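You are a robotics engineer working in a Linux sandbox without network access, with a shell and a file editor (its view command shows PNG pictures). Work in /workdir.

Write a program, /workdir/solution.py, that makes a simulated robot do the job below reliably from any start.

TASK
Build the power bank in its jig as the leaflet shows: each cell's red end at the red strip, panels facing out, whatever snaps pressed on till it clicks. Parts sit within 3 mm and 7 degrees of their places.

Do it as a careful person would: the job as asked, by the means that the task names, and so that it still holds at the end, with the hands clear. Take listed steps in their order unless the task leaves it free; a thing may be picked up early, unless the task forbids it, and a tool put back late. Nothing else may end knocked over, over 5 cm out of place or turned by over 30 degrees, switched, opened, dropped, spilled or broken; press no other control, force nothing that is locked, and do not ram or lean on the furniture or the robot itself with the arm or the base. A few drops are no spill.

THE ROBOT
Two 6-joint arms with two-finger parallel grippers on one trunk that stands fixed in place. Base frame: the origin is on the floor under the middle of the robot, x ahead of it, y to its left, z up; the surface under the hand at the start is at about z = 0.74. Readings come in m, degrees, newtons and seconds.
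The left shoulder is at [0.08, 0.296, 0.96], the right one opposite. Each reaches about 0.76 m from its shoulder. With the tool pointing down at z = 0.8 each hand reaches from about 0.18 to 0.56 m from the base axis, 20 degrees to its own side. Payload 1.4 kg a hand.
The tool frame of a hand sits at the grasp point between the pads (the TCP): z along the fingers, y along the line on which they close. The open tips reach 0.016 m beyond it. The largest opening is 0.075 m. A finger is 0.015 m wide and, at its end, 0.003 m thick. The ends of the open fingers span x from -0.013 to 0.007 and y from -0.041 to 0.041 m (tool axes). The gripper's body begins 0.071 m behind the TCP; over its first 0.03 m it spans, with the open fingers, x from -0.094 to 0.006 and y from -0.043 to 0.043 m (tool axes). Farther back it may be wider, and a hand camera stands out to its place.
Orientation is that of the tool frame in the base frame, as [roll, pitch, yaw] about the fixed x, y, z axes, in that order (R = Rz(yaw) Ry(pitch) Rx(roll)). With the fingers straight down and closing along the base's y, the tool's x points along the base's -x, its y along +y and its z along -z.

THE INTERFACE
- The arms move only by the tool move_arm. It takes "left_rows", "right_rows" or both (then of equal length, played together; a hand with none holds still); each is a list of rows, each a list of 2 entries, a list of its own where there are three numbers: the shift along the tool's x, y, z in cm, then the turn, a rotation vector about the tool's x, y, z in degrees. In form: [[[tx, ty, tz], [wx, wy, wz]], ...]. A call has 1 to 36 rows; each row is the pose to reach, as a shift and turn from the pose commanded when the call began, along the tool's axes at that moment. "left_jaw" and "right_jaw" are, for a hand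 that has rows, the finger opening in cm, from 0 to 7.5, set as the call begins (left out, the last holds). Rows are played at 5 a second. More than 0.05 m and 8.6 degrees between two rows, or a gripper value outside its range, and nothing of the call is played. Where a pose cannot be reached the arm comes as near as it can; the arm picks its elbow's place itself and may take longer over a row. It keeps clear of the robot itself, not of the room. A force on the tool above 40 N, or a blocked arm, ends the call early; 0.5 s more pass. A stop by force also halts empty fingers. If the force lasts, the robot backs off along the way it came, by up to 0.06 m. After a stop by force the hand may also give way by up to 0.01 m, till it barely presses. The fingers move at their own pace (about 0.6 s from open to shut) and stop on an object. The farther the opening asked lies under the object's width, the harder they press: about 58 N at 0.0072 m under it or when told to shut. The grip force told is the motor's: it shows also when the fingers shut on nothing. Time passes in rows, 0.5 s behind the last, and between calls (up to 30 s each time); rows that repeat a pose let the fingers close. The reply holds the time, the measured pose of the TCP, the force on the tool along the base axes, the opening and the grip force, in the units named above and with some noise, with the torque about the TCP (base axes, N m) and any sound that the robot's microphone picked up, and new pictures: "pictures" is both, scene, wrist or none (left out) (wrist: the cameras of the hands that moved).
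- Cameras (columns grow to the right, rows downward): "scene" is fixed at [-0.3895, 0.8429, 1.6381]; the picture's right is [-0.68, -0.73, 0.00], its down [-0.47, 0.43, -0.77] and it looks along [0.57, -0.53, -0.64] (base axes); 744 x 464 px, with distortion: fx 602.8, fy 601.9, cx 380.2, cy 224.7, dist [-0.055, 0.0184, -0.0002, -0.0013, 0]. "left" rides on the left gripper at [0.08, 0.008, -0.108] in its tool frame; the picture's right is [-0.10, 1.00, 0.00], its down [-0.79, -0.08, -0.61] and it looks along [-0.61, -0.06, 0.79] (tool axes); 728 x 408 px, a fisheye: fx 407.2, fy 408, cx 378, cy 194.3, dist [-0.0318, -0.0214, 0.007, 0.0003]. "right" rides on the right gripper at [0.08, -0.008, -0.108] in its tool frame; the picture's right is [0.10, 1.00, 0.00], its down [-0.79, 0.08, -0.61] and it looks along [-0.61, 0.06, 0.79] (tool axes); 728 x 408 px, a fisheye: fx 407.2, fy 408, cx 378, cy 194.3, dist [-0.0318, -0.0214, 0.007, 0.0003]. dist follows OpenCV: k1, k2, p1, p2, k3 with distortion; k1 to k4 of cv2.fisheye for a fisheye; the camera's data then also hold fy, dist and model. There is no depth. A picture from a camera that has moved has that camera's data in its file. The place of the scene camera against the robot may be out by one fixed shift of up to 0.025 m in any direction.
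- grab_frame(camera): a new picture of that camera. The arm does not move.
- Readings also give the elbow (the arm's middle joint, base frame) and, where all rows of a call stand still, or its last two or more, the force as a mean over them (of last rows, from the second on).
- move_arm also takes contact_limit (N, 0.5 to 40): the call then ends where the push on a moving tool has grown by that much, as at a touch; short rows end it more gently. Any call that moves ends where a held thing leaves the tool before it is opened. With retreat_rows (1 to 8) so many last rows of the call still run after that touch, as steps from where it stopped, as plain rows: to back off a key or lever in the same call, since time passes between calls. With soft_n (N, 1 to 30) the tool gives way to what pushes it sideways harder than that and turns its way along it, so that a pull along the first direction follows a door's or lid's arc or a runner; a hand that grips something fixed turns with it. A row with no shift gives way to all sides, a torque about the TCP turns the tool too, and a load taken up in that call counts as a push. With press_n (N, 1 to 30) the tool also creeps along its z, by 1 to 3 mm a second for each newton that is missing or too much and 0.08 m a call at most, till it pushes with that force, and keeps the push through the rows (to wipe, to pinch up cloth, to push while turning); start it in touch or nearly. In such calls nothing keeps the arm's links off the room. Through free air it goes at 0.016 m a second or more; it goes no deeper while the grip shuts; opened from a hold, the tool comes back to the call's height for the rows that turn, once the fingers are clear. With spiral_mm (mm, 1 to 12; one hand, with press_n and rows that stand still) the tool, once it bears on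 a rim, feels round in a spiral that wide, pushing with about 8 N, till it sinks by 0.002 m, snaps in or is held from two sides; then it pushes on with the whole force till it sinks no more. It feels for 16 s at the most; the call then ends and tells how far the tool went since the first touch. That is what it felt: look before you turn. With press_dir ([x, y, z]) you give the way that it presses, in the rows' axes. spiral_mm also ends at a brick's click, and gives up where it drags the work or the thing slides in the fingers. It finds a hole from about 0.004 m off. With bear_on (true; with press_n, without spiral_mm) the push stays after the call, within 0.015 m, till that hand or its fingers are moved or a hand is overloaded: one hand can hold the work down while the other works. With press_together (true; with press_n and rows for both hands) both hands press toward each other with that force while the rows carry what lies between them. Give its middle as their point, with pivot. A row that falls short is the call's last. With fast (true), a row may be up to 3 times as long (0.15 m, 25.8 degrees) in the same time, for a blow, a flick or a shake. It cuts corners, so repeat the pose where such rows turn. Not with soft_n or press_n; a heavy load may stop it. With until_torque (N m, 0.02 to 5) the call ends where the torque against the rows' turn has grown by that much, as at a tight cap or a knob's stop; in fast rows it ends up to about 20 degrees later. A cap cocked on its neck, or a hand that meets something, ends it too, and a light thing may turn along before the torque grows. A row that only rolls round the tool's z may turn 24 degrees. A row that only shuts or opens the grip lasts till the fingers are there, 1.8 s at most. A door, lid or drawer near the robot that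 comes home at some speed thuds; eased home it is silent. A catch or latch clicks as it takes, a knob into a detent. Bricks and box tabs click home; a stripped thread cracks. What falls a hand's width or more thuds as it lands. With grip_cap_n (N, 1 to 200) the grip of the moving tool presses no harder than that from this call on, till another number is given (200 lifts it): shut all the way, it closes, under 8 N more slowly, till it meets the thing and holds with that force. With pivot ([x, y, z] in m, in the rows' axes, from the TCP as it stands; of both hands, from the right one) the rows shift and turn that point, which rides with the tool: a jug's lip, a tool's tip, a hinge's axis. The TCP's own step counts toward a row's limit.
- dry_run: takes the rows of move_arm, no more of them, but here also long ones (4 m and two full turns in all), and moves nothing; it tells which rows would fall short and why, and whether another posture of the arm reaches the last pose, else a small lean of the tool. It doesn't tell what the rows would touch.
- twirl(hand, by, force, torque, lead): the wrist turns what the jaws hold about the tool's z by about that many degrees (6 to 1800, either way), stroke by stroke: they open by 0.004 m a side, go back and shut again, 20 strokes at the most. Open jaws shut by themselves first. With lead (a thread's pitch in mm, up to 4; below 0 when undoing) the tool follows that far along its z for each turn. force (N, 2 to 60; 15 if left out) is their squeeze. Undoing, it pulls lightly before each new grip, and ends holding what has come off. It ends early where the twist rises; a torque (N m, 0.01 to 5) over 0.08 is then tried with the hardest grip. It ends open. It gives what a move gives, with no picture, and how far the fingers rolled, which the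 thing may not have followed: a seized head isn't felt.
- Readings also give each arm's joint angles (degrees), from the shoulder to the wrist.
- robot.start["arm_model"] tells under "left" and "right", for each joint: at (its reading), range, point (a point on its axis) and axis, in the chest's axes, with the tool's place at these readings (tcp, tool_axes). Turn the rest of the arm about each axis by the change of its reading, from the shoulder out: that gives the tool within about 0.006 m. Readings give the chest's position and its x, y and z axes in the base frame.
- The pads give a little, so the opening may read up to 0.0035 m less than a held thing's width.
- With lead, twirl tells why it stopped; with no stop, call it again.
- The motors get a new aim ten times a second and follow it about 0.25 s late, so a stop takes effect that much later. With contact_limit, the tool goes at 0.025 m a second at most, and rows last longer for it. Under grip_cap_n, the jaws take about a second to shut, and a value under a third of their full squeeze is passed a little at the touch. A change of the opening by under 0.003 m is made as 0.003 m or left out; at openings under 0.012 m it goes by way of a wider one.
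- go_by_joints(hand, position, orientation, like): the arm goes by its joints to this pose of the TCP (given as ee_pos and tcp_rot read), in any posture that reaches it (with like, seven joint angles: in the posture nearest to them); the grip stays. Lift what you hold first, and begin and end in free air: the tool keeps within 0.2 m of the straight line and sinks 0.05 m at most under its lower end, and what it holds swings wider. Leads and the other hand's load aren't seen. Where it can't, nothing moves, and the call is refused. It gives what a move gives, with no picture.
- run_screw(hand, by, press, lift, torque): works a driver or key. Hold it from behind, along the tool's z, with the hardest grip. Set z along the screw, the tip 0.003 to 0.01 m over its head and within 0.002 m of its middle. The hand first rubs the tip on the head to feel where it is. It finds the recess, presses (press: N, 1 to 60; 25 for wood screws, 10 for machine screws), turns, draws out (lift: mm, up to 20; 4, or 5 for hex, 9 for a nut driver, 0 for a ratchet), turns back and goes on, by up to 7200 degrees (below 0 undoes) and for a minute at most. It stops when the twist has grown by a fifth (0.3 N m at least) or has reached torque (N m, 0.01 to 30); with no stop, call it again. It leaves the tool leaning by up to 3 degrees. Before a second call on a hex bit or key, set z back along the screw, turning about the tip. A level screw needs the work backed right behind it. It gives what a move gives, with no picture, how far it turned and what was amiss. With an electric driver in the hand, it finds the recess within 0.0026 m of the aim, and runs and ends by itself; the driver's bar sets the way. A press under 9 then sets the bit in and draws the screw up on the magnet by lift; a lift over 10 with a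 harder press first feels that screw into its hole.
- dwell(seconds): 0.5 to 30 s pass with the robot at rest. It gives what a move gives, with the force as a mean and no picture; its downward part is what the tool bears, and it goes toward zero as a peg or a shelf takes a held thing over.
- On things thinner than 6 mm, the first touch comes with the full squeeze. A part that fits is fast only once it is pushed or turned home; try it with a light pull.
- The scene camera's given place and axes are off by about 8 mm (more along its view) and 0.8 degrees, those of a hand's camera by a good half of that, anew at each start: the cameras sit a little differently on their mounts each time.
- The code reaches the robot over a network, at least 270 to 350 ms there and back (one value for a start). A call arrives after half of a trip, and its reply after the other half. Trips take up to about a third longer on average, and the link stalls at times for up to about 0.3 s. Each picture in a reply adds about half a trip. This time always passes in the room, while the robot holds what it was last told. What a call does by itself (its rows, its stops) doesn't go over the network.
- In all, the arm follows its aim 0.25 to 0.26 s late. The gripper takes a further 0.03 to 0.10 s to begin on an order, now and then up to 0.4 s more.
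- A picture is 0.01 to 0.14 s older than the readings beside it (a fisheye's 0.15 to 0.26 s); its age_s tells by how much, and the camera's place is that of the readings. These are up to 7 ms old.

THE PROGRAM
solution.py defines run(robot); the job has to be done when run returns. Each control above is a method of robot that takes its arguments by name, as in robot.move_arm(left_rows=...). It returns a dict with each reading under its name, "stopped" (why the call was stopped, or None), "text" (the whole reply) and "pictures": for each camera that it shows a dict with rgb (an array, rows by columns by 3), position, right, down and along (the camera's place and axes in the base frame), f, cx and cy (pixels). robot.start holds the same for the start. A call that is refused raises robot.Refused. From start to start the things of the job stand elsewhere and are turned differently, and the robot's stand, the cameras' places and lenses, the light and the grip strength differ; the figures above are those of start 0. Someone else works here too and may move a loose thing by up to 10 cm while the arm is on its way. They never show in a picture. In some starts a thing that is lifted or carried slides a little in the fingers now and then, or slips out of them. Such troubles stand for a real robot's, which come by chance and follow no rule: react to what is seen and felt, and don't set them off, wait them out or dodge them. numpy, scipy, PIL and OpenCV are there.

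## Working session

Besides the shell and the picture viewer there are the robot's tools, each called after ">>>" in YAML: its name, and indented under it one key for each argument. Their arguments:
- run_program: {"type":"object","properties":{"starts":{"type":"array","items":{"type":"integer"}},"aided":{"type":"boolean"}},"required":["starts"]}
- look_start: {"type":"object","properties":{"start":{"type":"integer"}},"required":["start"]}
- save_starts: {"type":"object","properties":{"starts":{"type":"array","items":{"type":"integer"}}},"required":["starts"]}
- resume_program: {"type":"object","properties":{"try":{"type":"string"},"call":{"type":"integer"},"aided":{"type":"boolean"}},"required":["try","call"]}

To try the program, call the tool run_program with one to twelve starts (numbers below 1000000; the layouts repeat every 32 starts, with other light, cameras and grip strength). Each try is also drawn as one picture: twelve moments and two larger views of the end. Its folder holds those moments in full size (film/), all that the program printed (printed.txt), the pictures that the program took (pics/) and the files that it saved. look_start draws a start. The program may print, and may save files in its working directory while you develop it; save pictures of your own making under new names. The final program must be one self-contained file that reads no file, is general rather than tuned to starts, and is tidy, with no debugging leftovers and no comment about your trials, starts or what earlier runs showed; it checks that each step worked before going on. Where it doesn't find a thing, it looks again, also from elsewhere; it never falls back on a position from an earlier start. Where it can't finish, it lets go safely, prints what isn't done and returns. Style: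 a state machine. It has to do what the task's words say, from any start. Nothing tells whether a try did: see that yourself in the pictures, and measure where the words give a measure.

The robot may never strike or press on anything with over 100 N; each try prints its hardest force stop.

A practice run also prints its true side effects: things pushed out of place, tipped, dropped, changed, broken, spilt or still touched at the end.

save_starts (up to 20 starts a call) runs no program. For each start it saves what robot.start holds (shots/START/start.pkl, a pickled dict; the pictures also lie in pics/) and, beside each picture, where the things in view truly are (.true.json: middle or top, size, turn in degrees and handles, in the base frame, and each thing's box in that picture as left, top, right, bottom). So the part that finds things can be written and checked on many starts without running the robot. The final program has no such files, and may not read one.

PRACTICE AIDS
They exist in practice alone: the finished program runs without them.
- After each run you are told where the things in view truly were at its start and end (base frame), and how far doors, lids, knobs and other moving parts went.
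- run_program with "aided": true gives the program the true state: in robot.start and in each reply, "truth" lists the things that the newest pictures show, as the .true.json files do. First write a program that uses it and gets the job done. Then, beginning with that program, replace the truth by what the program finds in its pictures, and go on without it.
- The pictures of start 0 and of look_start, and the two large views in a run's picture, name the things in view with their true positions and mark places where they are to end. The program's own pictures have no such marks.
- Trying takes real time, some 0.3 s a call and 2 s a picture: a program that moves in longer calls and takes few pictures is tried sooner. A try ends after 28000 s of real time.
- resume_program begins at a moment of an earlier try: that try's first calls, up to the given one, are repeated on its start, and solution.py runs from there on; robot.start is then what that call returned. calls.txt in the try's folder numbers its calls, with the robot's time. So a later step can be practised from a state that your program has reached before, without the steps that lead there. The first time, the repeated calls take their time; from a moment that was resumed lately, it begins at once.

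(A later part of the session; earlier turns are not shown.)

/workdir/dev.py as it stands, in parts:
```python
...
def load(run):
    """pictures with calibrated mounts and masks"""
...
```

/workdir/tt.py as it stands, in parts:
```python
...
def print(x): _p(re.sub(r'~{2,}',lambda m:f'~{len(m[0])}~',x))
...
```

```bash
cd /workdir && cat src/m_job.py
```

```text
# ---------------------------------------------------------------- the job

# Where each hand looks from: x, distance from the middle line, z, turn outward, lean, opening.
LOOKOUTS = [(0.27, 0.39, 0.97, 24, -5, WIDE), (0.24, 0.26, 0.95, -10, -20, 0.045), (0.36, 0.18, 0.97, -10, -3, 0),
            (0.44, 0.18, 0.93, -3, 25, 0), (0.40, 0.50, 0.95, -20, 8, 0)]
SEARCH_GRID = [np.array([x, y, TABLE_Z]) for x in (0.27, 0.44, 0.61) for y in np.arange(-0.54, 0.64, 0.195)]
MOST_SETBACKS = 10          # in any one step
LOAD = 2.2                  # newtons with which a part bears on a ledge
SOFTNESS = 7.5 * MM         # how far the hand gives way sideways to a newton
IN_PADS = np.array([1, 0, 1, 0, 1, 0])      # the motions that flat pads leave to a part
GRASP_DOUBT = spread([1.8, 0.2, 1.3], [0.3, 1.5, 0.25])
SLIDE_DOUBT = spread([5, 0.2, 5], [0.3, 10, 0.25])


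def lookout(arm, x, y, z, yaw, pitch):
    return pose(pointing(yaw * arm.side, pitch), (x, y * arm.side, z))


def parking(arm):
    return lookout(arm, 0.22, 0.52, 0.97, 35, 0)


def hover(T, height):
    """A pose from which the hand comes straight down on T, or along its fingers where it leans sideways."""
    return shift(*unit(Z - T[2, 1] * T[:3, 1]) * height) @ T


@dataclass(eq=False)
class Step:
    """The building in of one part."""

    kind: Kind
    seat: np.ndarray
    part: Body = None           # once it has been let go in the seat
    done: bool = False          # whether it has been seen in place or, if it snaps, heard to click
    doubt: float = 1.0          # how likely it is to need a press
    taps: int = 0
    searches: int = 0           # in vain
    setbacks: float = 0.0


class Job:
    """The state machine: each state is a method that gives the next one."""

    def __init__(self, robot):
        self.rig, self.kinds = Rig(robot), kinds_in_order()
        self.scene = Scene(self.rig.arms)
        self.steps = [Step(kind, seat) for kind in self.kinds.values() for seat in kind.seats]
        self.step = self.steps[0]
        self.active = self.part = self.carry = self.last_seen = None
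        self.frame = self.goal = self.taken = None
        self.rounds, self.snaps, self.pops, self.glances = 0, 0, 0, []

    def run(self, state):
        while state:
            try:
                state = state()
            except Halted:
                state = self.setback(self.recover)

    # ------------------------------------------------------------ helpers

    @property
    def kind(self):
        return self.step.kind

    @property
    def arm(self):
        return self.carry.arm

    @property
    def floor(self):
        """The height above which the hands may move freely."""
        held = [arm.holding for arm in self.rig.arms]
        tops = [apply(body.pose, body.shape.corners)[:, 2].max() for body in self.scene.bodies() if body not in held]
        return max(tops + [TABLE_Z + 45 * MM]) + 15 * MM

    @property
    def clicked(self):
        """Whether something has snapped since the part was taken or touched."""
        return self.rig.snaps > self.snaps

    @property
    def unsnapped(self):
        """How many of the placed parts still have to snap."""
        return sum(bool(step.part and step.kind.guides.snap) for step in self.steps) - self.rig.snaps

    @property
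    def pressable(self):
        """The steps with a placed part that snaps and is not under the lid."""
        lid = self.named("lid")
        return [step for step in self.steps[self.steps.index(lid) if lid.part else 0:] if step.part and step.kind.guides.snap]

    def named(self, name):
        return next(step for step in self.steps if step.kind.name == name)

    def setback(self, state, weight=1.0):
        """Goes on with that state, unless too much has gone wrong in this step."""
        self.step.setbacks += weight
        if self.step.setbacks <= MOST_SETBACKS:
            return state
        return self.give_up if self.step.setbacks <= MOST_SETBACKS + 3 else self.report

    def planner(self, part):
        return Planner(self.scene, part, self.step.seat)

    def shun(self):
        """Makes the present grasp less likely to be chosen again."""
        self.part.shunned.append((self.arm, self.carry.index))

    def lose(self):
        """Forgets a part that is not where it was thought to be."""
        self.last_seen = self.part.place
        self.scene.forget(self.part)
        self.part = None
        return self.setback(self.search)

    def travel(self, arm, T, jaw=None, margin=0.0):
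        """Takes one hand to T, over all things, while the other keeps out of its way."""
        if self.active not in (None, arm):
            self.park()
        self.active, arm.bias, arm.jaw = arm, np.zeros(3), jaw or arm.opening
        T = shift(*off_plate(hand_points(T, arm.jaw))) @ T
        if arm.adrift:
            free = arm.pose_at(self.rig.raised(arm, arm.aim, self.floor))
            self.rig.play(arm, self.rig.line(arm, free, 0.01) + [arm.joints_for(shift(x=max(0.25 - free[0, 3], 0)) @ free)])
            with suppress(Halted):
                self.rig.jump(arm, arm.aim)
        self.rig.play(arm, self.rig.route(arm, T, self.floor + margin), jaw)

    def view_from(self, arm, T, jaw=None):
        self.travel(arm, T, jaw)
        return self.rig.look(arm)

    def park(self):
        if self.active:
            self.travel(self.active, parking(self.active), margin=0.03)
        self.active = None

    def look_at(self, point, distance=0.11):
        """A picture of that point, if a hand can get there."""
        arm, T = vantage(self.scene, self.rig.arms, point, distance)
        with suppress(Halted):
            if arm:
                view = self.view_from(arm, T, WIDE)
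                self.scene.sight_fixtures(view)
                return view

    def housing_in(self, view):
        """The housing's pose as a picture shows it, or else as it is known."""
        frame = self.scene.sight(view, self.scene.housing)
        return self.scene.housing.pose if frame is None else frame

    def gripping(self, arm):
        """Whether the fingers are as far apart as the grasp should keep them."""
        width, askew = self.kind.grasps.widths[self.carry.index], 10 * MM * abs(self.carry.pick[2, 1])
        return -2.2 * MM - 0.05 * width < arm.opening - width < 0.2 * MM + 0.05 * width + askew

    def gauge(self, view):
        """Finds how the part sits in the fingers. Since things behind it may mislead, a change has to suit
        the picture before as well; and since the hand shades the part, no shading is expected."""
        arm, shape, flat = view.arm, self.part.shape, np.zeros(3)
        self.part.pose = arm.held
        present, taken = inv(arm.grasp @ arm.mount), inv(self.taken @ arm.mount)
        others = self.scene.around(view, self.part)
        self.glances = self.glances[-1:] + [(view, others)]
        near = fit_shape(view, shape, taken, carried(GRASP_DOUBT, self.taken), flat, others)
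        choices = [(present, 1.1), (between(present, near.T, 2)[0], 1.07), (near.T, 1.0)]
        if near.score < 0.5 and len(self.glances) > 1:
            slid = fit_shape(view, shape, taken, carried(SLIDE_DOUBT, self.taken), flat, others).T
            if shape.distance(apply(inv(arm.mount @ slid), PAD_POINTS)).min() < 0:
                choices.append((slid, 0.6))
        best = np.argmax([trust * sum(0.05 + support(picture, shape, T, flat, behind) for picture, behind in self.glances)
                          for T, trust in choices])
        self.hold_at(choices[best][0], best == 3)

    def regauge(self):
        """Finds the part anew along its length, in case it was clearly not gripped where it was meant to be."""
        arm, shape, flat, (view, others) = self.arm, self.part.shape, np.zeros(3), self.glances[-1]
        taken, doubt, along = inv(self.taken @ arm.mount), carried(GRASP_DOUBT, self.taken), unit(self.kind.ends[0])
        poses = [inv(arm.grasp @ arm.mount)]
        poses += [fit_shape(view, shape, taken @ shift(*along * mm * MM), doubt, flat, others).T for mm in range(-21, 22, 3)]
        merits = [sum((0.05 + support(picture, shape, T, flat, behind)) * (0.2 + likeness(picture, shape, T, behind)[0])
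                      for picture, behind in self.glances) for T in poses]
        if max(merits) > 1.4 * merits[0]:
            self.hold_at(poses[np.argmax(merits)], True)

    def hold_at(self, T, slid):
        """Notes that the held part has the pose T in the camera; if it has slid there, later fits start from there."""
        arm = self.arm
        arm.grasp = inv(arm.mount @ T)
        if slid:
            self.taken = self.taken @ from_twist(to_twist(inv(self.taken) @ arm.grasp) * IN_PADS)
        self.part.pose = arm.held

    def measure(self, view):
        """Fits the held part and the housing to one picture; gives whether the housing showed."""
        scene = self.scene
        self.gauge(view)
        frame = scene.sight(view, scene.housing)
        if frame is not None:
            self.frame = frame
        return frame is not None

    def tool_at(self, offset=(0, 0, 0, 0)):
        """The tool's pose that holds the part in its seat, moved by an offset (x, y, z, turn) in the housing's axes."""
        seat = shift(*self.goal[:3, 3] + offset[:3]) @ turn(Z, offset[3]) @ pose(self.goal[:3, :3])
        return self.frame @ seat @ self.arm.grasp

    def landing(self):
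        """By how much the held part's foot is off its seat (x, y, z, turn) in the housing's axes,
        and the heights of its two ends."""
        held, kind = inv(self.frame) @ self.arm.held, self.kind
        points = kind.foot + np.vstack([0 * Z, kind.ends * (kind.axle is None)]) @ self.goal[:3, :3]
        misses = apply(held, points) - apply(self.goal, points)
        return np.r_[misses[0], wrap(heading(held) - heading(self.goal))], misses[1:, 2]

    def touch_down(self, offset, within, tries):
        """Lowers the held part lightly till it lands near an offset (x, y) from its seat, and gives its landing."""
        arm, guides = self.arm, self.kind.guides
        for _ in range(tries):
            self.rig.hop(arm, self.tool_at(np.r_[offset, 0, 0]), guides.entry + 7 * MM, guides.ledge - 8 * MM)
            miss = self.landing()[0]
            arm.bias = arm.bias + 0.5 * self.frame[:3, :2] @ (offset - miss[:2])
            if norm(offset - miss[:2]) < within or self.clicked:
                break
        return miss

    def slide(self, offset, push=(0, 0)):
        """Pushes the held part along what it bears on, to an offset, and gives its landing."""
        foot = apply(inv(self.arm.grasp), self.kind.foot)
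        self.rig.rub(self.arm, self.tool_at(offset), foot, LOAD, self.frame[:3, :2] @ push)
        return self.landing()

    def rub_in(self):
        """Sets the part down and rubs it to and fro, edging sideways, till it drops in; gives whether it did.
        The push that it takes each way is learnt from stroke to stroke. A part that cannot be laid aside
        also counts as in if, in a later round, it has sunk a little and will not be edged any more."""
        guides = self.kind.guides
        start, *targets = guides.zigzag()
        miss, heights = self.slide(self.touch_down(start, 2.4 * MM, 3) * [1, 1, 1, 0])
        ledge = heights - max(heights.mean() - guides.ledge - 3 * MM, 0)
        pushes = np.outer([1, -1], 0.5 * unit(guides.stroke))
        for count, target in enumerate(targets):
            drops = ledge - heights
            if self.clicked or heights.max() < guides.low or min(drops.mean(), drops.min() / 0.6) > guides.sink:
                return np.abs(miss[:2]).max() < 6 * MM
            if np.abs(miss[:2]).max() > 9 * MM:
                return False
            miss, heights = self.slide(np.r_[target, miss[2], 0], pushes[count % 2])
            pushes[count % 2] += (0.6 * (target - miss[:2]) / SOFTNESS).clip(-0.4, 0.4)
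            pushes = pushes.clip(-1 - 2 * (guides.stroke > 0), 1 + 2 * (guides.stroke > 0))
        caught = norm((target - miss[:2])[guides.stroke == 0]) > 4 * MM and (ledge - heights).mean() > 1.5 * MM
        return caught and self.rounds > 0 and not self.kind.stands

    def set_on(self):
        """Sets the part down till it lands on its seat; gives whether it did."""
        return norm(self.touch_down(np.zeros(2), 0.9 * MM, 8)[:2]) < 0.9 * MM or self.clicked

    def snapped_on(self):
        """Whether the held part has clicked. Since that may come late, it is first eased up, too little to lift the housing."""
        if self.kind.guides.snap and not self.clicked:
            self.rig.play(self.arm, self.rig.line(self.arm, shift(z=5 * MM) @ self.arm.pose, 1.5 * MM))
        return self.clicked

    def lay_down(self, goal):
        """Sets the held part on the table, so that it comes to rest at the goal."""
        arm = self.active
        tool = eased(goal @ arm.grasp)
        tool[2, 3] += TABLE_Z - apply(tool @ inv(arm.grasp), self.part.shape.points)[:, 2].min()
        self.travel(arm, shift(z=14 * MM) @ tool)
        self.rig.hop(arm, tool, 11 * MM, -7 * MM)
        self.leave_at(goal)

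    def touch(self, arm, T, tip):
        """Sets the shut fingertips lightly on what lies under them at the pose T."""
        self.rig.settle(arm, shift(z=7 * MM) @ T, tip, 0.8 * MM, 2.5 * MM, 3, 5 * MM)
        self.rig.hop(arm, T, 4 * MM, -7 * MM)

    def let_go(self):
        """Opens the fingers as far as there is room, and lifts them clear."""
        rig, arm = self.rig, self.active
        rig.relax(arm)
        shut = arm.opening
        jaws = np.minimum(shut + np.array([3.6, 4.8, 6.5, 9, 12]) * MM, WIDE)
        room = clearance(hand_points(np.tile(arm.pose, (len(jaws), 1, 1)), jaws), self.scene.bodies(arm.holding))
        jaw = jaws[np.minimum.accumulate(room) >= min(room[0] - 0.1 * MM, 1.5 * MM)][-1]
        for jaw in jaw, jaw + 3 * MM:
            rig.grip(arm, jaw)
            if arm.opening > shut + 2 * MM:
                break
        if shut + 2 * MM < arm.opening < jaw - 2.5 * MM:
            rig.grip(arm, arm.opening - 0.5 * MM)
        arm.holding = None
        rig.play(arm, rig.line(arm, hover(arm.pose, 22 * MM), 5 * MM))

    def leave_at(self, T):
        """Notes where the active hand leaves the part."""
        self.part.pose, self.part.cov = T, spread(2, 4)
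        self.part.pin(self.active, self.active.q)

    def fell_in(self, part):
        """Whether a part lies in a free seat already; if so, it counts as placed there."""
        for step in self.steps:
            misses = apply(part.pose, part.kind.ends) - apply(self.scene.housing.pose @ step.seat, part.kind.ends)
            if step.kind is part.kind and not step.part and np.abs(misses).max() < 6 * MM:
                self.step, self.part, self.last_seen = step, part, None
                step.part, step.doubt, part.seat = part, 1.0, step.seat
                return True
        return False

    def in_seat(self, view, part):
< truncated lines 315-350 >
    def choose(self):
        """Takes up the leaflet's next step; before a new kind of part, all that snaps has to have clicked."""
        waiting, pressable = [step for step in self.steps if not step.part], self.pressable
        if self.rig.pops > self.pops:
            self.pops, near = self.rig.pops, (self.scene.housing.pose @ self.step.seat)[:3, 3]
            for step in pressable:
                step.doubt = max(step.doubt, 0.9 * np.exp(-max(step.part.distance(near), 0) / 0.04))
        if pressable and not (waiting and pressable[-1].kind is waiting[0].kind):
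            if self.unsnapped > 0 or any(step.doubt == 1 for step in pressable):
                self.step = max(pressable, key=lambda step: step.doubt)
                return self.tap
            for step in pressable:
                step.done, step.doubt = True, 0.01
                self.scene.merge(step.part)
        if not waiting:
            return self.finish
        self.step = waiting[0]
        return self.review if self.kind.name == "lid" else self.plan

    def review(self):
        """Looks whether the board has stayed on its pins, before the lid hides it; if not, it is set in again."""
        step = self.named("circuit board")
        for distance in 0.08, 0.1:
            view = self.look_at(step.part.place, distance)
            seated = view and self.in_seat(view, step.part)
            if seated or seated is None:
                return self.plan
        self.step, step.done = step, False
        step.part.seat = step.part = None
        return self.setback(self.plan)

    def plan(self):
        """Picks the part, the hand and the grasp."""
        self.scene.refresh()
        loose, arms = self.scene.loose(self.kind), self.rig.arms
        planners = [self.planner(part) for part in [part for part in loose if self.scene.on_housing(part.place)] or loose]
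        if not planners:
            return self.setback(self.search)
        carries = [planner.direct(planner.part.pose, arms) for planner in planners]
        if cheapest(carries).cost > DETOUR + 1:
            carries = [planner.plan(planner.part.pose, arms) for planner in planners]
        self.carry = cheapest(carries)
        self.part = planners[carries.index(self.carry)].part
        return self.inspect if np.isfinite(self.carry.cost) else self.draw_near

    def draw_near(self):
        """Drags a part that no grasp reaches to a better distance, with the fingertips hooked over its edge."""
        rig, scene, part = self.rig, self.scene, self.part
        out = min(((part.place - arm.base[:3, 3]) * [1, 1, 0] for arm in rig.arms), key=norm)
        way = unit(out) * np.sign(0.35 - norm(out))
        hook = part.hook(way)
        arm, T, tip, cost = fingertips_on(rig.arms, hook, scene.bodies(part), None, 0, range(-56, 57, 7))
        if not (np.isfinite(cost) and scene.reexamine(self.view_from(arm, shift(z=30 * MM) @ T, WIDE), part)):
            return self.lose()
        if np.isfinite(self.planner(part).plan(part.pose, rig.arms).cost):
            return self.setback(self.plan, 0.5)
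        T = shift(*part.hook(way) - hook) @ T
        self.travel(arm, shift(z=20 * MM) @ T, 0)
        self.touch(arm, T, tip)
        start = arm.pose
        for step in self.planner(part).drag(way):
            rig.rub(arm, shift(*step) @ start, tip, 2, 1.5 * way)
        self.leave_at(shift(*(arm.pose - start)[:2, 3]) @ part.pose)
        rig.play(arm, rig.line(arm, shift(z=20 * MM) @ arm.pose, 8 * MM))
        return self.setback(self.plan)

    def search(self):
        """Looks for a part of the next kind: where one was last seen, round that place, then all over the table.
        What may be one is looked at from nearer by, and a poorer match will do after a search in vain."""
        scene, kind, views, followed = self.scene, self.kind, [], []
        centre = scene.housing.place if self.last_seen is None else np.r_[self.last_seen[:2], TABLE_Z]
        near = [centre + 0.07 * way for way in (0 * X, -X, Y, X, -Y)] if self.last_seen is not None else []
        spots = near + sorted(SEARCH_GRID, key=lambda point: norm(point - centre))
        known, least = len(scene.loose(kind)), GOOD if self.step.searches == 0 else FAIR
        while spots:
            lead = scene.lead(kind, followed) if len(followed) < 6 else None
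            if lead:
                followed.append(lead)
            view = self.look_at(lead.place, 0.08) if lead else self.look_at(spots.pop(0), 0.12 + 0.01 * (self.step.setbacks % 3))
            if view:
                views = views[-2:] + [view]
                scene.find(views[-1:] if lead else views, kind, [lead.pose] if lead else [], least if lead else GOOD)
            if len(scene.loose(kind)) > known:
                scene.ground(scene.parts[-1])
                if not self.fell_in(scene.parts[-1]):
                    return self.plan
                return self.choose if kind.guides.snap else self.check
        self.step.searches += 1
        return self.setback(self.plan, 2)

    def inspect(self):
        """Looks at the part from just above, and plans the grasp anew on what it sees."""
        part, scene = self.part, self.scene
        for _ in range(3):
            arm, planned = self.arm, self.carry.pick
            view = self.view_from(arm, hover(planned, 35 * MM + 0.25 * part.kind.size.max()), WIDE)
            scene.sight_fixtures(view)
            if not scene.reexamine(view, part):
                view = self.look_at(part.place)
                if not (view and scene.reexamine(view, part)):
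                    return self.lose()
            if part.kind.guides.snap and not self.step.taps and self.fell_in(part):
                return self.choose
            for other in scene.parts:
                if other is not part and other.seat is None and other.distance(part.place) < 0.05:
                    scene.examine(view, other, 2)
            planner = self.planner(part)
            carry = planner.plan(part.pose, [arm])
            if carry.cost > self.carry.cost + 2:
                carry = planner.plan(part.pose, self.rig.arms)
            if not np.isfinite(carry.cost):
                return self.setback(self.plan)
            self.carry, moved = carry, to_twist(inv(planned) @ carry.pick)
            if carry.arm is arm and norm(moved[:3]) < 0.025 and norm(moved[3:]) < 22 * DEG:
                break
        return self.take

    def take(self):
        """Comes down over the part, shuts the fingers, makes sure that they hold it, and lifts it.
        It is set down again if the housing may have come up with it."""
        rig, arm, part, carry = self.rig, self.arm, self.part, self.carry
        self.travel(arm, hover(carry.pick, 26 * MM), carry.opening)
        rig.settle(arm, hover(carry.pick, 14 * MM), PAD, 1 * MM, 2.5 * MM, 3, 4 * MM)
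        rig.settle(arm, carry.pick, PAD, 0.7 * MM, 0.7 * MM, 10)
        miss = to_twist(inv(carry.pick) @ arm.pose)
        rig.grip(arm, 0)
        if not self.gripping(arm):
            rig.grip(arm, carry.opening)
            rig.play(arm, rig.line(arm, hover(arm.pose, 24 * MM), 5 * MM))
            self.shun()
            return self.setback(self.plan)
        arm.holding, part.anchor, askew = part, None, inv(part.pose) @ arm.pose
        arm.grasp = self.taken = part.kind.grasps.poses[carry.index] @ from_twist(miss * IN_PADS)
        self.frame, self.goal = self.scene.housing.pose, inv(self.scene.housing.pose) @ carry.goal
        self.rounds, self.snaps, self.glances = 0, rig.snaps, []
        bed, gripped, inside = part.pose, arm.pose, self.scene.on_housing(part.place) and part.place[2] < TABLE_Z + 36 * MM
        rig.play(arm, rig.line(arm, hover(arm.pose, 24 * MM), 4 * MM) + [arm.joints_for(hover(arm.pose, 45 * MM))])
        view = rig.look(arm)
        if inside and self.scene.sight(view, self.scene.housing) is None:
            rig.settle(arm, gripped, PAD, 1 * MM, 1.5 * MM, 3)
            self.leave_at(bed)
            self.let_go()
            self.shun()
            return self.setback(self.plan)
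        if arm.opening > part.kind.grasps.widths[carry.index] + 1 * MM:
            arm.grasp = askew
            return self.setback(self.put_aside, 0.5)
        self.gauge(view)
        return self.bring if carry.final else self.put_down

    def put_down(self):
        """Lays the part on the table, to take it another way."""
        self.lay_down(self.carry.goal)
        self.let_go()
        return self.setback(self.plan, 0.5)

    def put_aside(self):
        """Gives up a grasp with which the part would not go in."""
        goal = self.planner(self.part).aside(self.arm) if self.kind.stands else None
        if goal is None:
            if self.glances and not self.kind.stands:
                self.regauge()
            return self.bring if self.carry.final else self.put_down
        self.shun()
        self.carry.goal, self.carry.final = goal, False
        return self.put_down

    def bring(self):
        """Holds the part over its seat, and sees both in one picture."""
        arm, entry = self.arm, self.kind.guides.entry
        if self.kind.stands and self.rounds == 0 and arm.leeway(self.tool_at((0, 0, entry + 6 * MM, 0))) < 0:
            self.rounds += 1
            return self.setback(self.put_aside)
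        view = self.view_from(arm, self.tool_at((0, 0, entry + 14 * MM, 0)))
        if arm.empty or self.clicked:
            return self.setback(self.recover if arm.empty else self.insert)
        if not self.measure(view):
            asides = np.array([self.tool_at((x, y, entry + 30 * MM, 0)) for x, y in ((0, -0.075), (0.04, -0.075), (0, 0.06))])
            asides = asides[np.isfinite(reach_costs(arm, asides))]
            if any(self.measure(self.view_from(arm, aside)) for aside in asides) or len(asides):
                self.travel(arm, self.tool_at((0, 0, entry + 14 * MM, 0)))
        grasp = arm.grasp
        self.rig.settle(arm, self.tool_at((0, 0, entry + 6 * MM, 0)), inv(grasp)[:3, 3], 0.8 * MM, 2.5 * MM, 3)
        self.measure(self.rig.look(arm))
        return self.insert if np.abs(apply(inv(grasp) @ arm.grasp, PAD) - PAD).max() < 3 * MM else self.setback(self.bring)

    def insert(self):
        """Brings the part into its guides and works it down in them."""
        guides = self.kind.guides
        if not (self.rub_in() if guides.sink else self.set_on()):
            self.rounds += 1
            return self.release if self.snapped_on() else self.setback(self.bring if self.rounds % 3 else self.put_aside)
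        miss = self.landing()[0]
        if guides.snap == "held":
            self.rig.press(self.arm, PAD, self.snaps)
            self.rounds += 1
            if self.rounds < 3 and not self.snapped_on():
                return self.setback(self.bring)
        elif miss[2] > guides.home + 1.5 * MM:
            for way in BOTH:
                miss = self.slide(miss - [0, 0, 2 * MM, 0], 0.7 * way * unit(guides.stroke))[0]
        return self.release

    def release(self):
        """Lets the part go in its seat."""
        step, part = self.step, self.part
        self.leave_at(self.frame @ self.goal)
        step.part, step.doubt, step.taps, part.seat, self.last_seen = part, 1.0, 0, self.goal, None
        self.let_go()
        if not self.kind.guides.snap:
            return self.check
        if self.clicked:
            step.done, step.doubt = True, 0.2 if self.kind.guides.snap == "held" else 1.0
        return self.choose

    def tap(self):
        """Presses a placed part home with the shut fingertips."""
        rig, step, known = self.rig, self.step, self.scene.housing.pose
        top = apply(known @ step.seat, step.kind.shape.bounds[1] * Z)
        arm, T, tip, _ = fingertips_on(rig.arms, top, self.scene.bodies(step.part), self.active, step.taps)
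        self.part, self.snaps, step.taps, step.doubt = step.part, rig.snaps, step.taps + 1, step.doubt / 2
        T = self.housing_in(self.view_from(arm, shift(z=20 * MM) @ T, 0)) @ inv(known) @ T
        self.touch(arm, T, tip)
        rig.press(arm, tip, self.snaps - (self.unsnapped <= 0))
        rig.play(arm, rig.line(arm, shift(z=20 * MM) @ T, 8 * MM))
        if self.clicked or self.unsnapped <= 0:
            step.done, step.doubt = True, 0.01
            return self.choose
        return self.setback(self.choose if step.done else self.check)

    def check(self):
        """Looks whether the part lies in its seat; if it does not, or will not click, it is taken out again."""
        step, part, arm = self.step, self.part, self.active
        seated = self.in_seat(self.view_from(arm, hover(arm.pose, 28 * MM), WIDE), part)
        for side in () if seated else (0.04, -0.03):
            view = self.look_at(apply(self.scene.housing.pose @ step.seat, side * unit(step.seat[:3, 3] * [1, 1, 0])), 0.08)
            seated = self.in_seat(view, part) if view else seated
            if seated:
                break
        if not self.kind.guides.snap:
            step.done = bool(seated)
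        elif seated and step.taps < 2:
            return self.choose
        elif seated is not None and not np.isfinite(self.planner(part).plan(part.pose, self.rig.arms).cost):
            return self.choose
        if step.done:
            return self.choose
        step.part = part.seat = None
        return self.setback(self.plan)

    def recover(self):
        """Sorts things out after a move that ended early."""
        arm, step = self.active, self.step
        if not self.scene.housing:
            return self.overview
        if not (arm and arm.holding):
            if step.part:
                return self.choose if step.done or self.kind.guides.snap else self.check
            if self.part and self.carry.arm:
                self.shun()
            return self.plan
        self.part.pose = arm.held
        self.rig.play(arm, [arm.aim] * 4)
        if arm.empty and not step.part:
            arm.holding = None
            return self.lose()
        if step.part or self.clicked:
            return self.release
        self.rounds += 1
        return self.put_aside if self.rounds > 1 else self.bring if self.carry.final else self.put_down

    def give_up(self):
        """Lays down what the hand holds, and takes the hands away."""
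        arm = self.active
        if arm and arm.holding:
            goal = None if self.step.part or self.clicked else self.planner(self.part).aside(arm)
            if goal is not None:
                self.lay_down(goal)
            self.let_go()
        return self.finish

    def finish(self):
        self.park()
        return self.report

    def report(self):
        left = [step.kind.name for step in self.steps if not step.done]
        if self.unsnapped > 0:
            left.append(f"{self.unsnapped} placed but not snapped")
        print("Not done: " + ", ".join(left) if left else "The power bank is built.")


def run(robot):
    job = Job(robot)
    job.run(job.overview)
```

```bash
cd /workdir && cat > btn.py <<'E'
import sys,glob,pickle,numpy as np
for d in sorted(sum([glob.glob('runs/'+a) for a in sys.argv[1:]],[])):
    try: L=pickle.load(open(d+'/log.pkl','rb'))
    except Exception as e: print(d,'nolog'); continue
    T=[(i,t) for i,(_,_,r) in enumerate(L) for t in r.get('truth') or []]
    b=[(i,t) for i,t in T if 'button' in t['name']]; lid=[t for i,t in T if 'lid' in t['name']]
    if not b or not lid: continue
    cl=[(i,[s for s in r.get('text','').split('\n') if 'click' in s.lower() or 'snap' in s.lower()]) for i,(_,_,r) in enumerate(L)]
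    cl=[(i,s) for i,s in cl if s]
    t=b[-1][1]
    print(d[5:],len(L),'btn',b[-1][0],np.round((np.array(t['centre'])-lid[-1]['centre'])*1e3,1),'z',t['centre'][2],'tilt',t['tilt'],'size',t.get('size'),'clicks',len(cl),'last',cl[-1][0] if cl else None)
E
python3 btn.py '041_*' '038_*' '03[456]_*' 2>&1 | cut -c1-200
```

```text
034_start64 557 btn 556 [ 0. 79.  3.] z 0.785 tilt 0 size [0.015, 0.015, 0.011] clicks 11 last 553
034_start65 433 btn 432 [-255. -164.  -17.] z 0.745 tilt 0 size [0.015, 0.015, 0.011] clicks 0 last None
034_start66 905 btn 904 [-18.  59.   1.] z 0.783 tilt 0 size [0.015, 0.015, 0.011] clicks 10 last 490
034_start67 740 btn 739 [ -61. -154.  -17.] z 0.745 tilt 0 size [0.015, 0.015, 0.011] clicks 6 last 302
034_start69 678 btn 677 [-1. 78.  1.] z 0.783 tilt 0 size [0.015, 0.015, 0.011] clicks 11 last 675
034_start70 656 btn 655 [ 1. 78.  1.] z 0.783 tilt 0 size [0.015, 0.015, 0.011] clicks 11 last 653
034_start74 774 btn 773 [-1. 78.  1.] z 0.783 tilt 0 size [0.015, 0.015, 0.011] clicks 11 last 771
034_start76 557 btn 556 [ 0. 78.  1.] z 0.783 tilt 0 size [0.015, 0.015, 0.011] clicks 11 last 554
034_start77 585 btn 584 [ 0. 78.  1.] z 0.783 tilt 0 size [0.015, 0.015, 0.011] clicks 11 last 582
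034_start81 314 btn 313 [-331. -216.  -17.] z 0.745 tilt 0 size [0.015, 0.015, 0.011] clicks 0 last None
034_start84 624 btn 623 [ 0. 78.  1.] z 0.783 tilt 0 size [0.015, 0.015, 0.011] clicks 11 last 621
034_start86 283 btn 282 [ -42. -172.  -17.] z 0.745 tilt 0 size [0.015, 0.015, 0.011] clicks 0 last None
035_start68 24 btn 23 [-103. -450.  -17.] z 0.745 tilt 0 size [0.015, 0.015, 0.011] clicks 0 last None
035_start71 24 btn 23 [ 130. -338.  -17.] z 0.745 tilt 0 size [0.015, 0.015, 0.011] clicks 0 last None
035_start72 24 btn 23 [-203. -226.  -17.] z 0.745 tilt 0 size [0.015, 0.015, 0.011] clicks 0 last None
035_start73 24 btn 23 [ -20. -242.  -17.] z 0.745 tilt 0 size [0.015, 0.015, 0.011] clicks 0 last None
035_start75 25 btn 24 [  72. -371.  -17.] z 0.745 tilt 0 size [0.015, 0.015, 0.011] clicks 0 last None
035_start78 24 btn 23 [-269. -124.  -17.] z 0.745 tilt 0 size [0.015, 0.015, 0.011] clicks 0 last None
035_start79 24 btn 23 [-267.  -90.  -17.] z 0.745 tilt 0 size [0.015, 0.015, 0.011] clicks 0 last None
035_start80 24 btn 23 [-350. -394.  -17.] z 0.745 tilt 0 size [0.015, 0.015, 0.011] clicks 0 last None
035_start82 24 btn 23 [-215. -369.  -17.] z 0.745 tilt 0 size [0.015, 0.015, 0.011] clicks 0 last None
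035_start83 24 btn 23 [-320. -110.  -17.] z 0.745 tilt 0 size [0.015, 0.015, 0.011] clicks 0 last None
035_start85 24 btn 23 [-387.   82.  -17.] z 0.745 tilt 0 size [0.015, 0.015, 0.011] clicks 0 last None
035_start87 24 btn 23 [  31. -216.  -17.] z 0.745 tilt 0 size [0.015, 0.015, 0.011] clicks 0 last None
036_start66 582 btn 581 [-1. 78.  3.] z 0.785 tilt 0 size [0.015, 0.015, 0.011] clicks 11 last 573
036_start67 605 btn 604 [-1. 78.  1.] z 0.783 tilt 0 size [0.015, 0.015, 0.011] clicks 11 last 602
036_start74 508 btn 507 [ 0. 78.  1.] z 0.783 tilt 0 size [0.015, 0.015, 0.011] clicks 11 last 505
036_start81 546 btn 545 [-1. 78.  3.] z 0.785 tilt 0 size [0.015, 0.015, 0.011] clicks 11 last 535
036_start88 528 btn 527 [-1. 78.  1.] z 0.783 tilt 0 size [0.015, 0.015, 0.011] clicks 11 last 525
036_start89 516 btn 515 [ 0. 78.  1.] z 0.783 tilt 0 size [0.015, 0.015, 0.011] clicks 11 last 513
036_start90 521 btn 520 [-1. 78.  1.] z 0.783 tilt 0 size [0.015, 0.015, 0.011] clicks 11 last 518
036_start91 546 btn 545 [ 0. 78.  1.] z 0.783 tilt 0 size [0.015, 0.015, 0.011] clicks 11 last 543
036_start92 548 btn 547 [-1. 79.  3.] z 0.785 tilt 0 size [0.015, 0.015, 0.011] clicks 11 last 538
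036_start93 553 btn 552 [-1. 78.  1.] z 0.783 tilt 0 size [0.015, 0.015, 0.011] clicks 11 last 550
036_start94 524 btn 523 [ 0. 77.  3.] z 0.785 tilt 0 size [0.015, 0.015, 0.011] clicks 11 last 514
036_start95 620 btn 619 [ 0. 78.  1.] z 0.783 tilt 0 size [0.015, 0.015, 0.011] clicks 11 last 617
038_start1003 576 btn 575 [ 0. 78.  1.] z 0.783 tilt 0 size [0.015, 0.015, 0.011] clicks 11 last 573
038_start1007 822 btn 821 [-267.  -90.  -17.] z 0.745 tilt 0 size [0.015, 0.015, 0.011] clicks 8 last 449
038_start128 508 btn 507 [-1. 79.  3.] z 0.785 tilt 0 size [0.015, 0.015, 0.011] clicks 11 last 497
038_start129 552 btn 551 [ 0. 78.  1.] z 0.783 tilt 0 size [0.015, 0.015, 0.011] clicks 12 last 549
038_start132 613 btn 612 [ 0. 78.  1.] z 0.783 tilt 0 size [0.015, 0.015, 0.011] clicks 11 last 610
038_start133 509 btn 508 [ 0. 78.  1.] z 0.783 tilt 0 size [0.015, 0.015, 0.011] clicks 11 last 506
038_start134 569 btn 568 [ 1. 78.  1.] z 0.783 tilt 0 size [0.015, 0.015, 0.011] clicks 11 last 566
038_start135 695 btn 694 [ 130. -338.  -17.] z 0.745 tilt 0 size [0.015, 0.015, 0.011] clicks 7 last 346
038_start148 563 btn 562 [ 0. 78.  3.] z 0.785 tilt 0 size [0.015, 0.015, 0.011] clicks 11 last 552
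038_start149 946 btn 945 [-231.   65.  -33.] z 0.745 tilt 0 size [0.015, 0.015, 0.011] clicks 11 last 651
038_start150 620 btn 619 [ 0. 78.  1.] z 0.783 tilt 0 size [0.015, 0.015, 0.011] clicks 11 last 617
038_start151 529 btn 528 [-2. 78.  1.] z 0.783 tilt 0 size [0.015, 0.015, 0.011] clicks 11 last 526
041_start1007 530 btn 529 [ 0. 78.  1.] z 0.783 tilt 0 size [0.015, 0.015, 0.011] clicks 11 last 527
041_start135 646 btn 645 [ 0. 78.  1.] z 0.783 tilt 0 size [0.015, 0.015, 0.011] clicks 11 last 643
041_start149 611 btn 610 [ 0. 78.  1.] z 0.783 tilt 0 size [0.015, 0.015, 0.011] clicks 11 last 608
041_start162 645 btn 644 [-1. 78.  1.] z 0.783 tilt 0 size [0.015, 0.015, 0.011] clicks 11 last 642
041_start163 505 btn 504 [-1. 78.  1.] z 0.783 tilt 0 size [0.015, 0.015, 0.011] clicks 11 last 502
041_start166 593 btn 592 [ 0. 78.  1.] z 0.783 tilt 0 size [0.015, 0.015, 0.011] clicks 11 last 590
041_start170 602 btn 601 [-1. 78.  3.] z 0.785 tilt 0 size [0.015, 0.015, 0.011] clicks 11 last 592
041_start177 522 btn 521 [-1. 78.  1.] z 0.783 tilt 0 size [0.015, 0.015, 0.011] clicks 11 last 519
041_start181 585 btn 584 [ 0. 78.  1.] z 0.783 tilt 0 size [0.015, 0.015, 0.011] clicks 11 last 582
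041_start185 473 btn 472 [ 0. 78.  1.] z 0.783 tilt 0 size [0.015, 0.015, 0.011] clicks 11 last 470
041_start188 500 btn 499 [ 0. 78.  1.] z 0.783 tilt 0 size [0.015, 0.015, 0.011] clicks 11 last 497
041_start191 611 btn 610 [ 1. 78.  1.] z 0.783 tilt 0 size [0.015, 0.015, 0.011] clicks 11 last 608
```

```bash
cd /workdir && cat > btn2.py <<'E'
import sys,glob,pickle,numpy as np
for d in sys.argv[1:]:
    L=pickle.load(open('runs/'+d+'/log.pkl','rb'))
    print(d)
    for i in range(len(L)-24,len(L)):
        n,a,r=L[i]
        b=[t for t in r.get('truth') or [] if 'button' in t['name']]
        snd=[s for s in r.get('text','').split('\n') if 'click' in s.lower() or 'snap' in s.lower()]
        h='left' if 'left_rows' in a else 'right'
        print(i,n,h,{k:v for k,v in a.items() if 'rows' not in k and k not in('position','orientation','like')},len(a.get(h+'_rows',[])),np.round(np.array(r[h+'_ee_pos'])*1e3,1),np.round(r[h+'_contact_force'],1),r[h+'_width'],(b[0]['centre'],b[0]['tilt']) if b else '',snd)
E
python3 btn2.py 041_start170 038_start128 041_start177 2>&1 | cut -c1-260
```

```text
041_start170
578 move_arm right {'pictures': 'none'} 1 [467.1  65.1 809.8] [2.6 1.7 1.4] 0.0137 ([0.47, 0.069, 0.795], 1) []
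579 move_arm right {'pictures': 'none'} 1 [467.8  65.3 808.7] [-1.9 -1.1  1.1] 0.0137 ([0.47, 0.069, 0.795], 1) []
580 move_arm right {'pictures': 'wrist'} 1 [467.8  65.3 808.8] [-0.4  0.   1.6] 0.0137 ([0.47, 0.069, 0.795], 1) []
581 move_arm right {'pictures': 'none'} 7 [470.5  59.1 801.6] [1.4 1.3 2.8] 0.0137 ([0.474, 0.063, 0.788], 1) []
582 move_arm right {'pictures': 'none'} 2 [469.3  59.9 801.6] [-1.2 -1.1  1.2] 0.0137 ([0.473, 0.062, 0.788], 1) []
583 move_arm right {'pictures': 'none'} 6 [469.6  61.2 802.5] [6.9 7.2 2.3] 0.0137 ([0.474, 0.063, 0.788], 0) []
584 move_arm right {'pictures': 'none'} 6 [468.5  60.8 801.7] [2.9 2.9 1.8] 0.0137 ([0.474, 0.062, 0.788], 1) []
585 move_arm right {'pictures': 'none'} 6 [470.4  59.8 801.5] [-4.6 -3.7  1.5] 0.0137 ([0.474, 0.063, 0.788], 0) []
586 move_arm right {'pictures': 'none'} 6 [469.1  60.3 801.8] [3.2 3.4 2.1] 0.0137 ([0.473, 0.063, 0.788], 0) []
587 move_arm right {'pictures': 'none'} 6 [470.8  61.4 801.5] [0.9 1.6 2.9] 0.0137 ([0.475, 0.064, 0.788], 0) []
588 move_arm right {'pictures': 'none'} 6 [467.7  62.5 801.5] [-5.  -5.8  1.6] 0.0137 ([0.473, 0.064, 0.788], 0) []
589 move_arm right {'pictures': 'none'} 6 [471.1  63.4 801.8] [3.1 2.2 3.2] 0.0137 ([0.475, 0.066, 0.788], 0) []
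590 move_arm right {'pictures': 'none'} 6 [466.4  64.4 798.1] [-0.5 -0.6  1.6] 0.0137 ([0.471, 0.067, 0.785], 0) []
591 move_arm right {'pictures': 'none'} 1 [467.6  64.2 798.5] [-2.  -2.9  1.2] 0.0137 ([0.471, 0.067, 0.784], 0) []
592 move_arm right {'pictures': 'none', 'right_jaw': np.float64(2.5700000000000003)} 1 [466.1  64.2 796.5] [ 0.  -1.   0.9] 0.0258 ([0.471, 0.067, 0.785], 0) ['heard: snap']
593 move_arm right {'pictures': 'none'} 5 [464.7  62.  812.3] [-2.2 -2.5 -1.2] 0.0258 ([0.471, 0.067, 0.785], 0) []
594 move_arm right {'pictures': 'none', 'right_jaw': 0} 4 [470.   67.2 831.1] [ 0.7 -0.2  0.4] 0.0 ([0.471, 0.067, 0.785], 0) []
595 move_arm right {'pictures': 'wrist'} 1 [470.1  67.1 831.3] [-0.4  0.5  0.6] 0.0 ([0.471, 0.067, 0.785], 0) []
596 move_arm right {'pictures': 'none'} 4 [471.7  65.5 817.3] [-0.2  0.3  1.7] 0.0 ([0.471, 0.067, 0.785], 0) []
597 move_arm right {'pictures': 'none'} 1 [472.7  64.9 814.4] [0.6 0.3 1.3] 0.0 ([0.471, 0.067, 0.785], 0) []
598 move_arm right {'pictures': 'none'} 5 [472.6  64.6 808.4] [1.  2.  3.4] 0.0 ([0.471, 0.067, 0.785], 0) []
599 move_arm right {'pictures': 'none'} 12 [472.1  64.6 808.3] [-6.2 -5.2  1.8] 0.0 ([0.471, 0.067, 0.785], 0) []
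600 move_arm right {'pictures': 'none'} 4 [470.3  64.8 822.8] [ 7.3  6.9 -0.6] 0.0 ([0.471, 0.067, 0.785], 0) []
601 move_arm right {'pictures': 'none'} 30 [ 226.5 -519.   973.1] [ 0.9 -0.6 -0.1] 0.0 ([0.471, 0.067, 0.785], 0) []
038_start128
484 move_arm right {'pictures': 'none'} 7 [419.8 162.8 807.1] [1.3 1.9 1.7] 0.0136 ([0.424, 0.163, 0.788], 0) []
485 move_arm right {'pictures': 'none'} 2 [419.1 163.8 807.3] [3.2 4.8 3.5] 0.0136 ([0.424, 0.164, 0.788], 0) []
486 move_arm right {'pictures': 'none'} 6 [419.4 163.5 806.9] [-2.3 -2.4  1.5] 0.0136 ([0.425, 0.164, 0.788], 0) []
487 move_arm right {'pictures': 'none'} 6 [416.2 163.7 806.6] [-5.8 -9.3  1.5] 0.0136 ([0.423, 0.163, 0.788], 0) []
488 move_arm right {'pictures': 'none'} 6 [419.3 163.4 807.1] [2.  3.2 3.3] 0.0136 ([0.425, 0.164, 0.788], 1) []
489 move_arm right {'pictures': 'none'} 6 [417.3 164.7 807.1] [3.6 3.7 3. ] 0.0136 ([0.424, 0.164, 0.788], 1) []
490 move_arm right {'pictures': 'none'} 6 [420.5 163.9 807.7] [7.2 9.8 2.1] 0.0136 ([0.425, 0.164, 0.788], 1) []
491 move_arm right {'pictures': 'none'} 6 [416.3 165.4 807.9] [6.  8.2 2.6] 0.0136 ([0.424, 0.164, 0.788], 0) []
492 move_arm right {'pictures': 'none'} 6 [420.5 165.7 806.5] [-7.  -8.8  1.8] 0.0136 ([0.426, 0.166, 0.788], 1) []
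493 move_arm right {'pictures': 'none'} 6 [417.5 167.2 806.9] [-1.3 -2.5  0.9] 0.0136 ([0.425, 0.166, 0.788], 1) []
494 move_arm right {'pictures': 'none'} 6 [421.6 167.9 807.4] [4.5 7.8 2.4] 0.0136 ([0.427, 0.168, 0.788], 1) []
495 move_arm right {'pictures': 'none'} 6 [414.  168.  803.6] [-4.8 -5.7  1.7] 0.0136 ([0.421, 0.167, 0.785], 1) []
496 move_arm right {'pictures': 'none'} 1 [415.1 168.9 804.6] [ 0.  -0.3 -0.7] 0.0136 ([0.421, 0.168, 0.785], 1) []
497 move_arm right {'pictures': 'none', 'right_jaw': np.float64(2.5599999999999996)} 1 [414.1 167.7 802.8] [-1.6 -1.  -0.4] 0.0256 ([0.421, 0.168, 0.785], 0) ['heard: snap']
498 move_arm right {'pictures': 'none'} 5 [414.1 166.6 817.6] [ 0.2  0.  -0.7] 0.0256 ([0.421, 0.168, 0.785], 0) []
499 move_arm right {'pictures': 'none', 'right_jaw': 0} 3 [418.3 170.4 829.6] [-0.4 -0.3  0.1] 0.0 ([0.421, 0.168, 0.785], 0) []
500 move_arm right {'pictures': 'wrist'} 1 [418.2 170.4 830. ] [ 0.1  1.7 -0.1] 0.0 ([0.421, 0.168, 0.785], 0) []
501 move_arm right {'pictures': 'none'} 3 [418.6 171.  820.7] [-5.  -6.8 -0.2] 0.0 ([0.421, 0.168, 0.785], 0) []
502 move_arm right {'pictures': 'none'} 1 [419.  170.8 820.3] [-4.3 -4.2 -0.5] 0.0 ([0.421, 0.168, 0.785], 0) []
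503 move_arm right {'pictures': 'none'} 1 [419.1 169.9 818.9] [0.6 0.4 0.7] 0.0 ([0.421, 0.168, 0.785], 0) []
504 move_arm right {'pictures': 'none'} 5 [418.6 169.5 813.2] [-6.  -6.8  1.3] 0.0 ([0.421, 0.168, 0.785], 0) []
505 move_arm right {'pictures': 'none'} 14 [416.4 169.9 813.1] [-7.7 -7.5  0.9] 0.0 ([0.421, 0.168, 0.785], 0) []
506 move_arm right {'pictures': 'none'} 4 [418.7 168.3 827.7] [ 5.8  7.4 -0.3] 0.0 ([0.421, 0.168, 0.785], 0) []
507 move_arm right {'pictures': 'none'} 36 [ 222.1 -519.2  971. ] [-2.   2.7 -2.6] 0.0 ([0.421, 0.168, 0.785], 0) []
041_start177
498 move_arm right {'pictures': 'none'} 4 [469.8  64.4 809.9] [-8.3 -6.8 -0.4] 0.0137 ([0.47, 0.069, 0.797], 1) []
499 move_arm right {'pictures': 'none'} 1 [470.   64.  809.2] [-1.7 -0.9  0.5] 0.0137 ([0.47, 0.069, 0.796], 1) []
500 move_arm right {'pictures': 'wrist'} 1 [470.   64.1 809.3] [-2.4 -0.7  1.1] 0.0137 ([0.47, 0.069, 0.796], 1) []
501 move_arm right {'pictures': 'none'} 7 [470.9  58.2 800.8] [1.8 1.5 2.5] 0.0137 ([0.471, 0.063, 0.788], 1) []
502 move_arm right {'pictures': 'none'} 2 [470.1  58.6 800.6] [-6.9 -5.8  0.9] 0.0137 ([0.471, 0.063, 0.788], 1) []
503 move_arm right {'pictures': 'none'} 6 [471.6  58.7 801.3] [3.1 1.8 3.8] 0.0137 ([0.472, 0.063, 0.788], 1) []
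504 move_arm right {'pictures': 'none'} 6 [469.6  60.3 801. ] [-2.1 -2.   1.6] 0.0137 ([0.472, 0.063, 0.788], 0) []
505 move_arm right {'pictures': 'none'} 6 [472.4  59.8 801.4] [5.3 4.4 3. ] 0.0137 ([0.473, 0.064, 0.788], 1) []
506 move_arm right {'pictures': 'none'} 6 [470.3  60.7 800.9] [-1.4 -1.8  1.2] 0.0137 ([0.472, 0.064, 0.788], 0) []
507 move_arm right {'pictures': 'none'} 6 [472.1  61.7 800.8] [-7.5 -6.6  3. ] 0.0137 ([0.474, 0.065, 0.788], 1) []
508 move_arm right {'pictures': 'none'} 6 [469.7  60.8 800.8] [-8.7 -8.8  1.5] 0.0137 ([0.472, 0.064, 0.788], 0) []
509 move_arm right {'pictures': 'none'} 6 [473.6  62.2 801. ] [-2.5 -4.   1. ] 0.0137 ([0.475, 0.066, 0.788], 1) []
510 move_arm right {'pictures': 'none'} 6 [468.9  63.4 797.5] [-3.1 -2.8  0.4] 0.0137 ([0.47, 0.067, 0.785], 1) []
511 move_arm right {'pictures': 'none'} 1 [469.3  63.6 798.2] [-6.3 -4.7 -0.3] 0.0137 ([0.471, 0.067, 0.785], 1) []
512 move_arm right {'pictures': 'none', 'right_jaw': np.float64(2.5700000000000003)} 1 [469.5  63.3 798.6] [ 0.4 -0.2 -0.6] 0.0257 ([0.471, 0.067, 0.785], 0) []
513 move_arm right {'pictures': 'none'} 5 [467.9  62.2 815.5] [-3.3 -3.5 -1.6] 0.0257 ([0.471, 0.067, 0.785], 0) []
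514 move_arm right {'pictures': 'none', 'right_jaw': 0} 4 [470.8  64.7 821.3] [6.1 7.1 0. ] 0.0 ([0.471, 0.067, 0.785], 0) []
515 move_arm right {'pictures': 'wrist'} 1 [470.9  64.6 820.7] [2.  2.1 0.5] 0.0 ([0.471, 0.067, 0.785], 0) []
516 move_arm right {'pictures': 'none'} 3 [472.6  66.8 815.2] [1.1 0.2 1. ] 0.0 ([0.471, 0.067, 0.785], 0) []
517 move_arm right {'pictures': 'none'} 1 [471.8  65.5 812.4] [1.4 0.3 1.2] 0.0 ([0.471, 0.067, 0.785], 0) []
518 move_arm right {'pictures': 'none'} 5 [472.6  66.1 806.1] [-0.6 -0.5  5.2] 0.0 ([0.471, 0.068, 0.784], 1) []
519 move_arm right {'pictures': 'none'} 12 [471.5  66.2 805.5] [-6.1 -4.8  1. ] 0.0 ([0.471, 0.067, 0.783], 0) ['heard: snap']
520 move_arm right {'pictures': 'none'} 4 [472.4  65.1 821.6] [ 8.9  6.9 -0.8] 0.0 ([0.471, 0.067, 0.783], 0) []
521 move_arm right {'pictures': 'none'} 29 [ 225.2 -514.9  970.2] [ 0.3 -0.7  0.9] 0.0 ([0.471, 0.067, 0.783], 0) []
```

```bash
cd /workdir && cmp solution.py final_041.py && sed -n 1,45p solution.py; grep -n -i -E 'truth|pickle|debug|trial|\bopen\(|imwrite|trace|TODO|earlier run|\bstart [0-9]' solution.py; grep -n 'print(' solution.py
```

```text
"""Builds the power bank in its jig.

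The hands' cameras find each thing by its colours and fit a model of it to the picture. The same fits show how far the
soft arms lie off their readings. Each part is then picked, rubbed into its guides under a light load, and pressed till
it clicks or looked at in its seat. `Job`, at the end of the file, is the state machine.
"""

from contextlib import suppress
from dataclasses import dataclass
from itertools import product

import cv2
import numpy as np
from scipy.linalg import block_diag
from scipy.spatial import ConvexHull
from scipy.spatial.transform import Rotation

MM = 0.001
DEG = np.pi / 180
TABLE_Z = 0.74
X, Y, Z = np.eye(3)


# ---------------------------------------------------------------- rigid motions

def rot(vector):
    return cv2.Rodrigues(np.asarray(vector, float))[0]


def rotvec(R):
    return Rotation.from_matrix(R).as_rotvec()


def pose(R=None, p=(0, 0, 0)):
    T = np.eye(4)
    if R is not None:
        T[:3, :3] = R
    T[:3, 3] = p
    return T


def shift(x=0.0, y=0.0, z=0.0):
    return pose(None, (x, y, z))


2660:        print("Not done: " + ", ".join(left) if left else "The power bank is built.")
```

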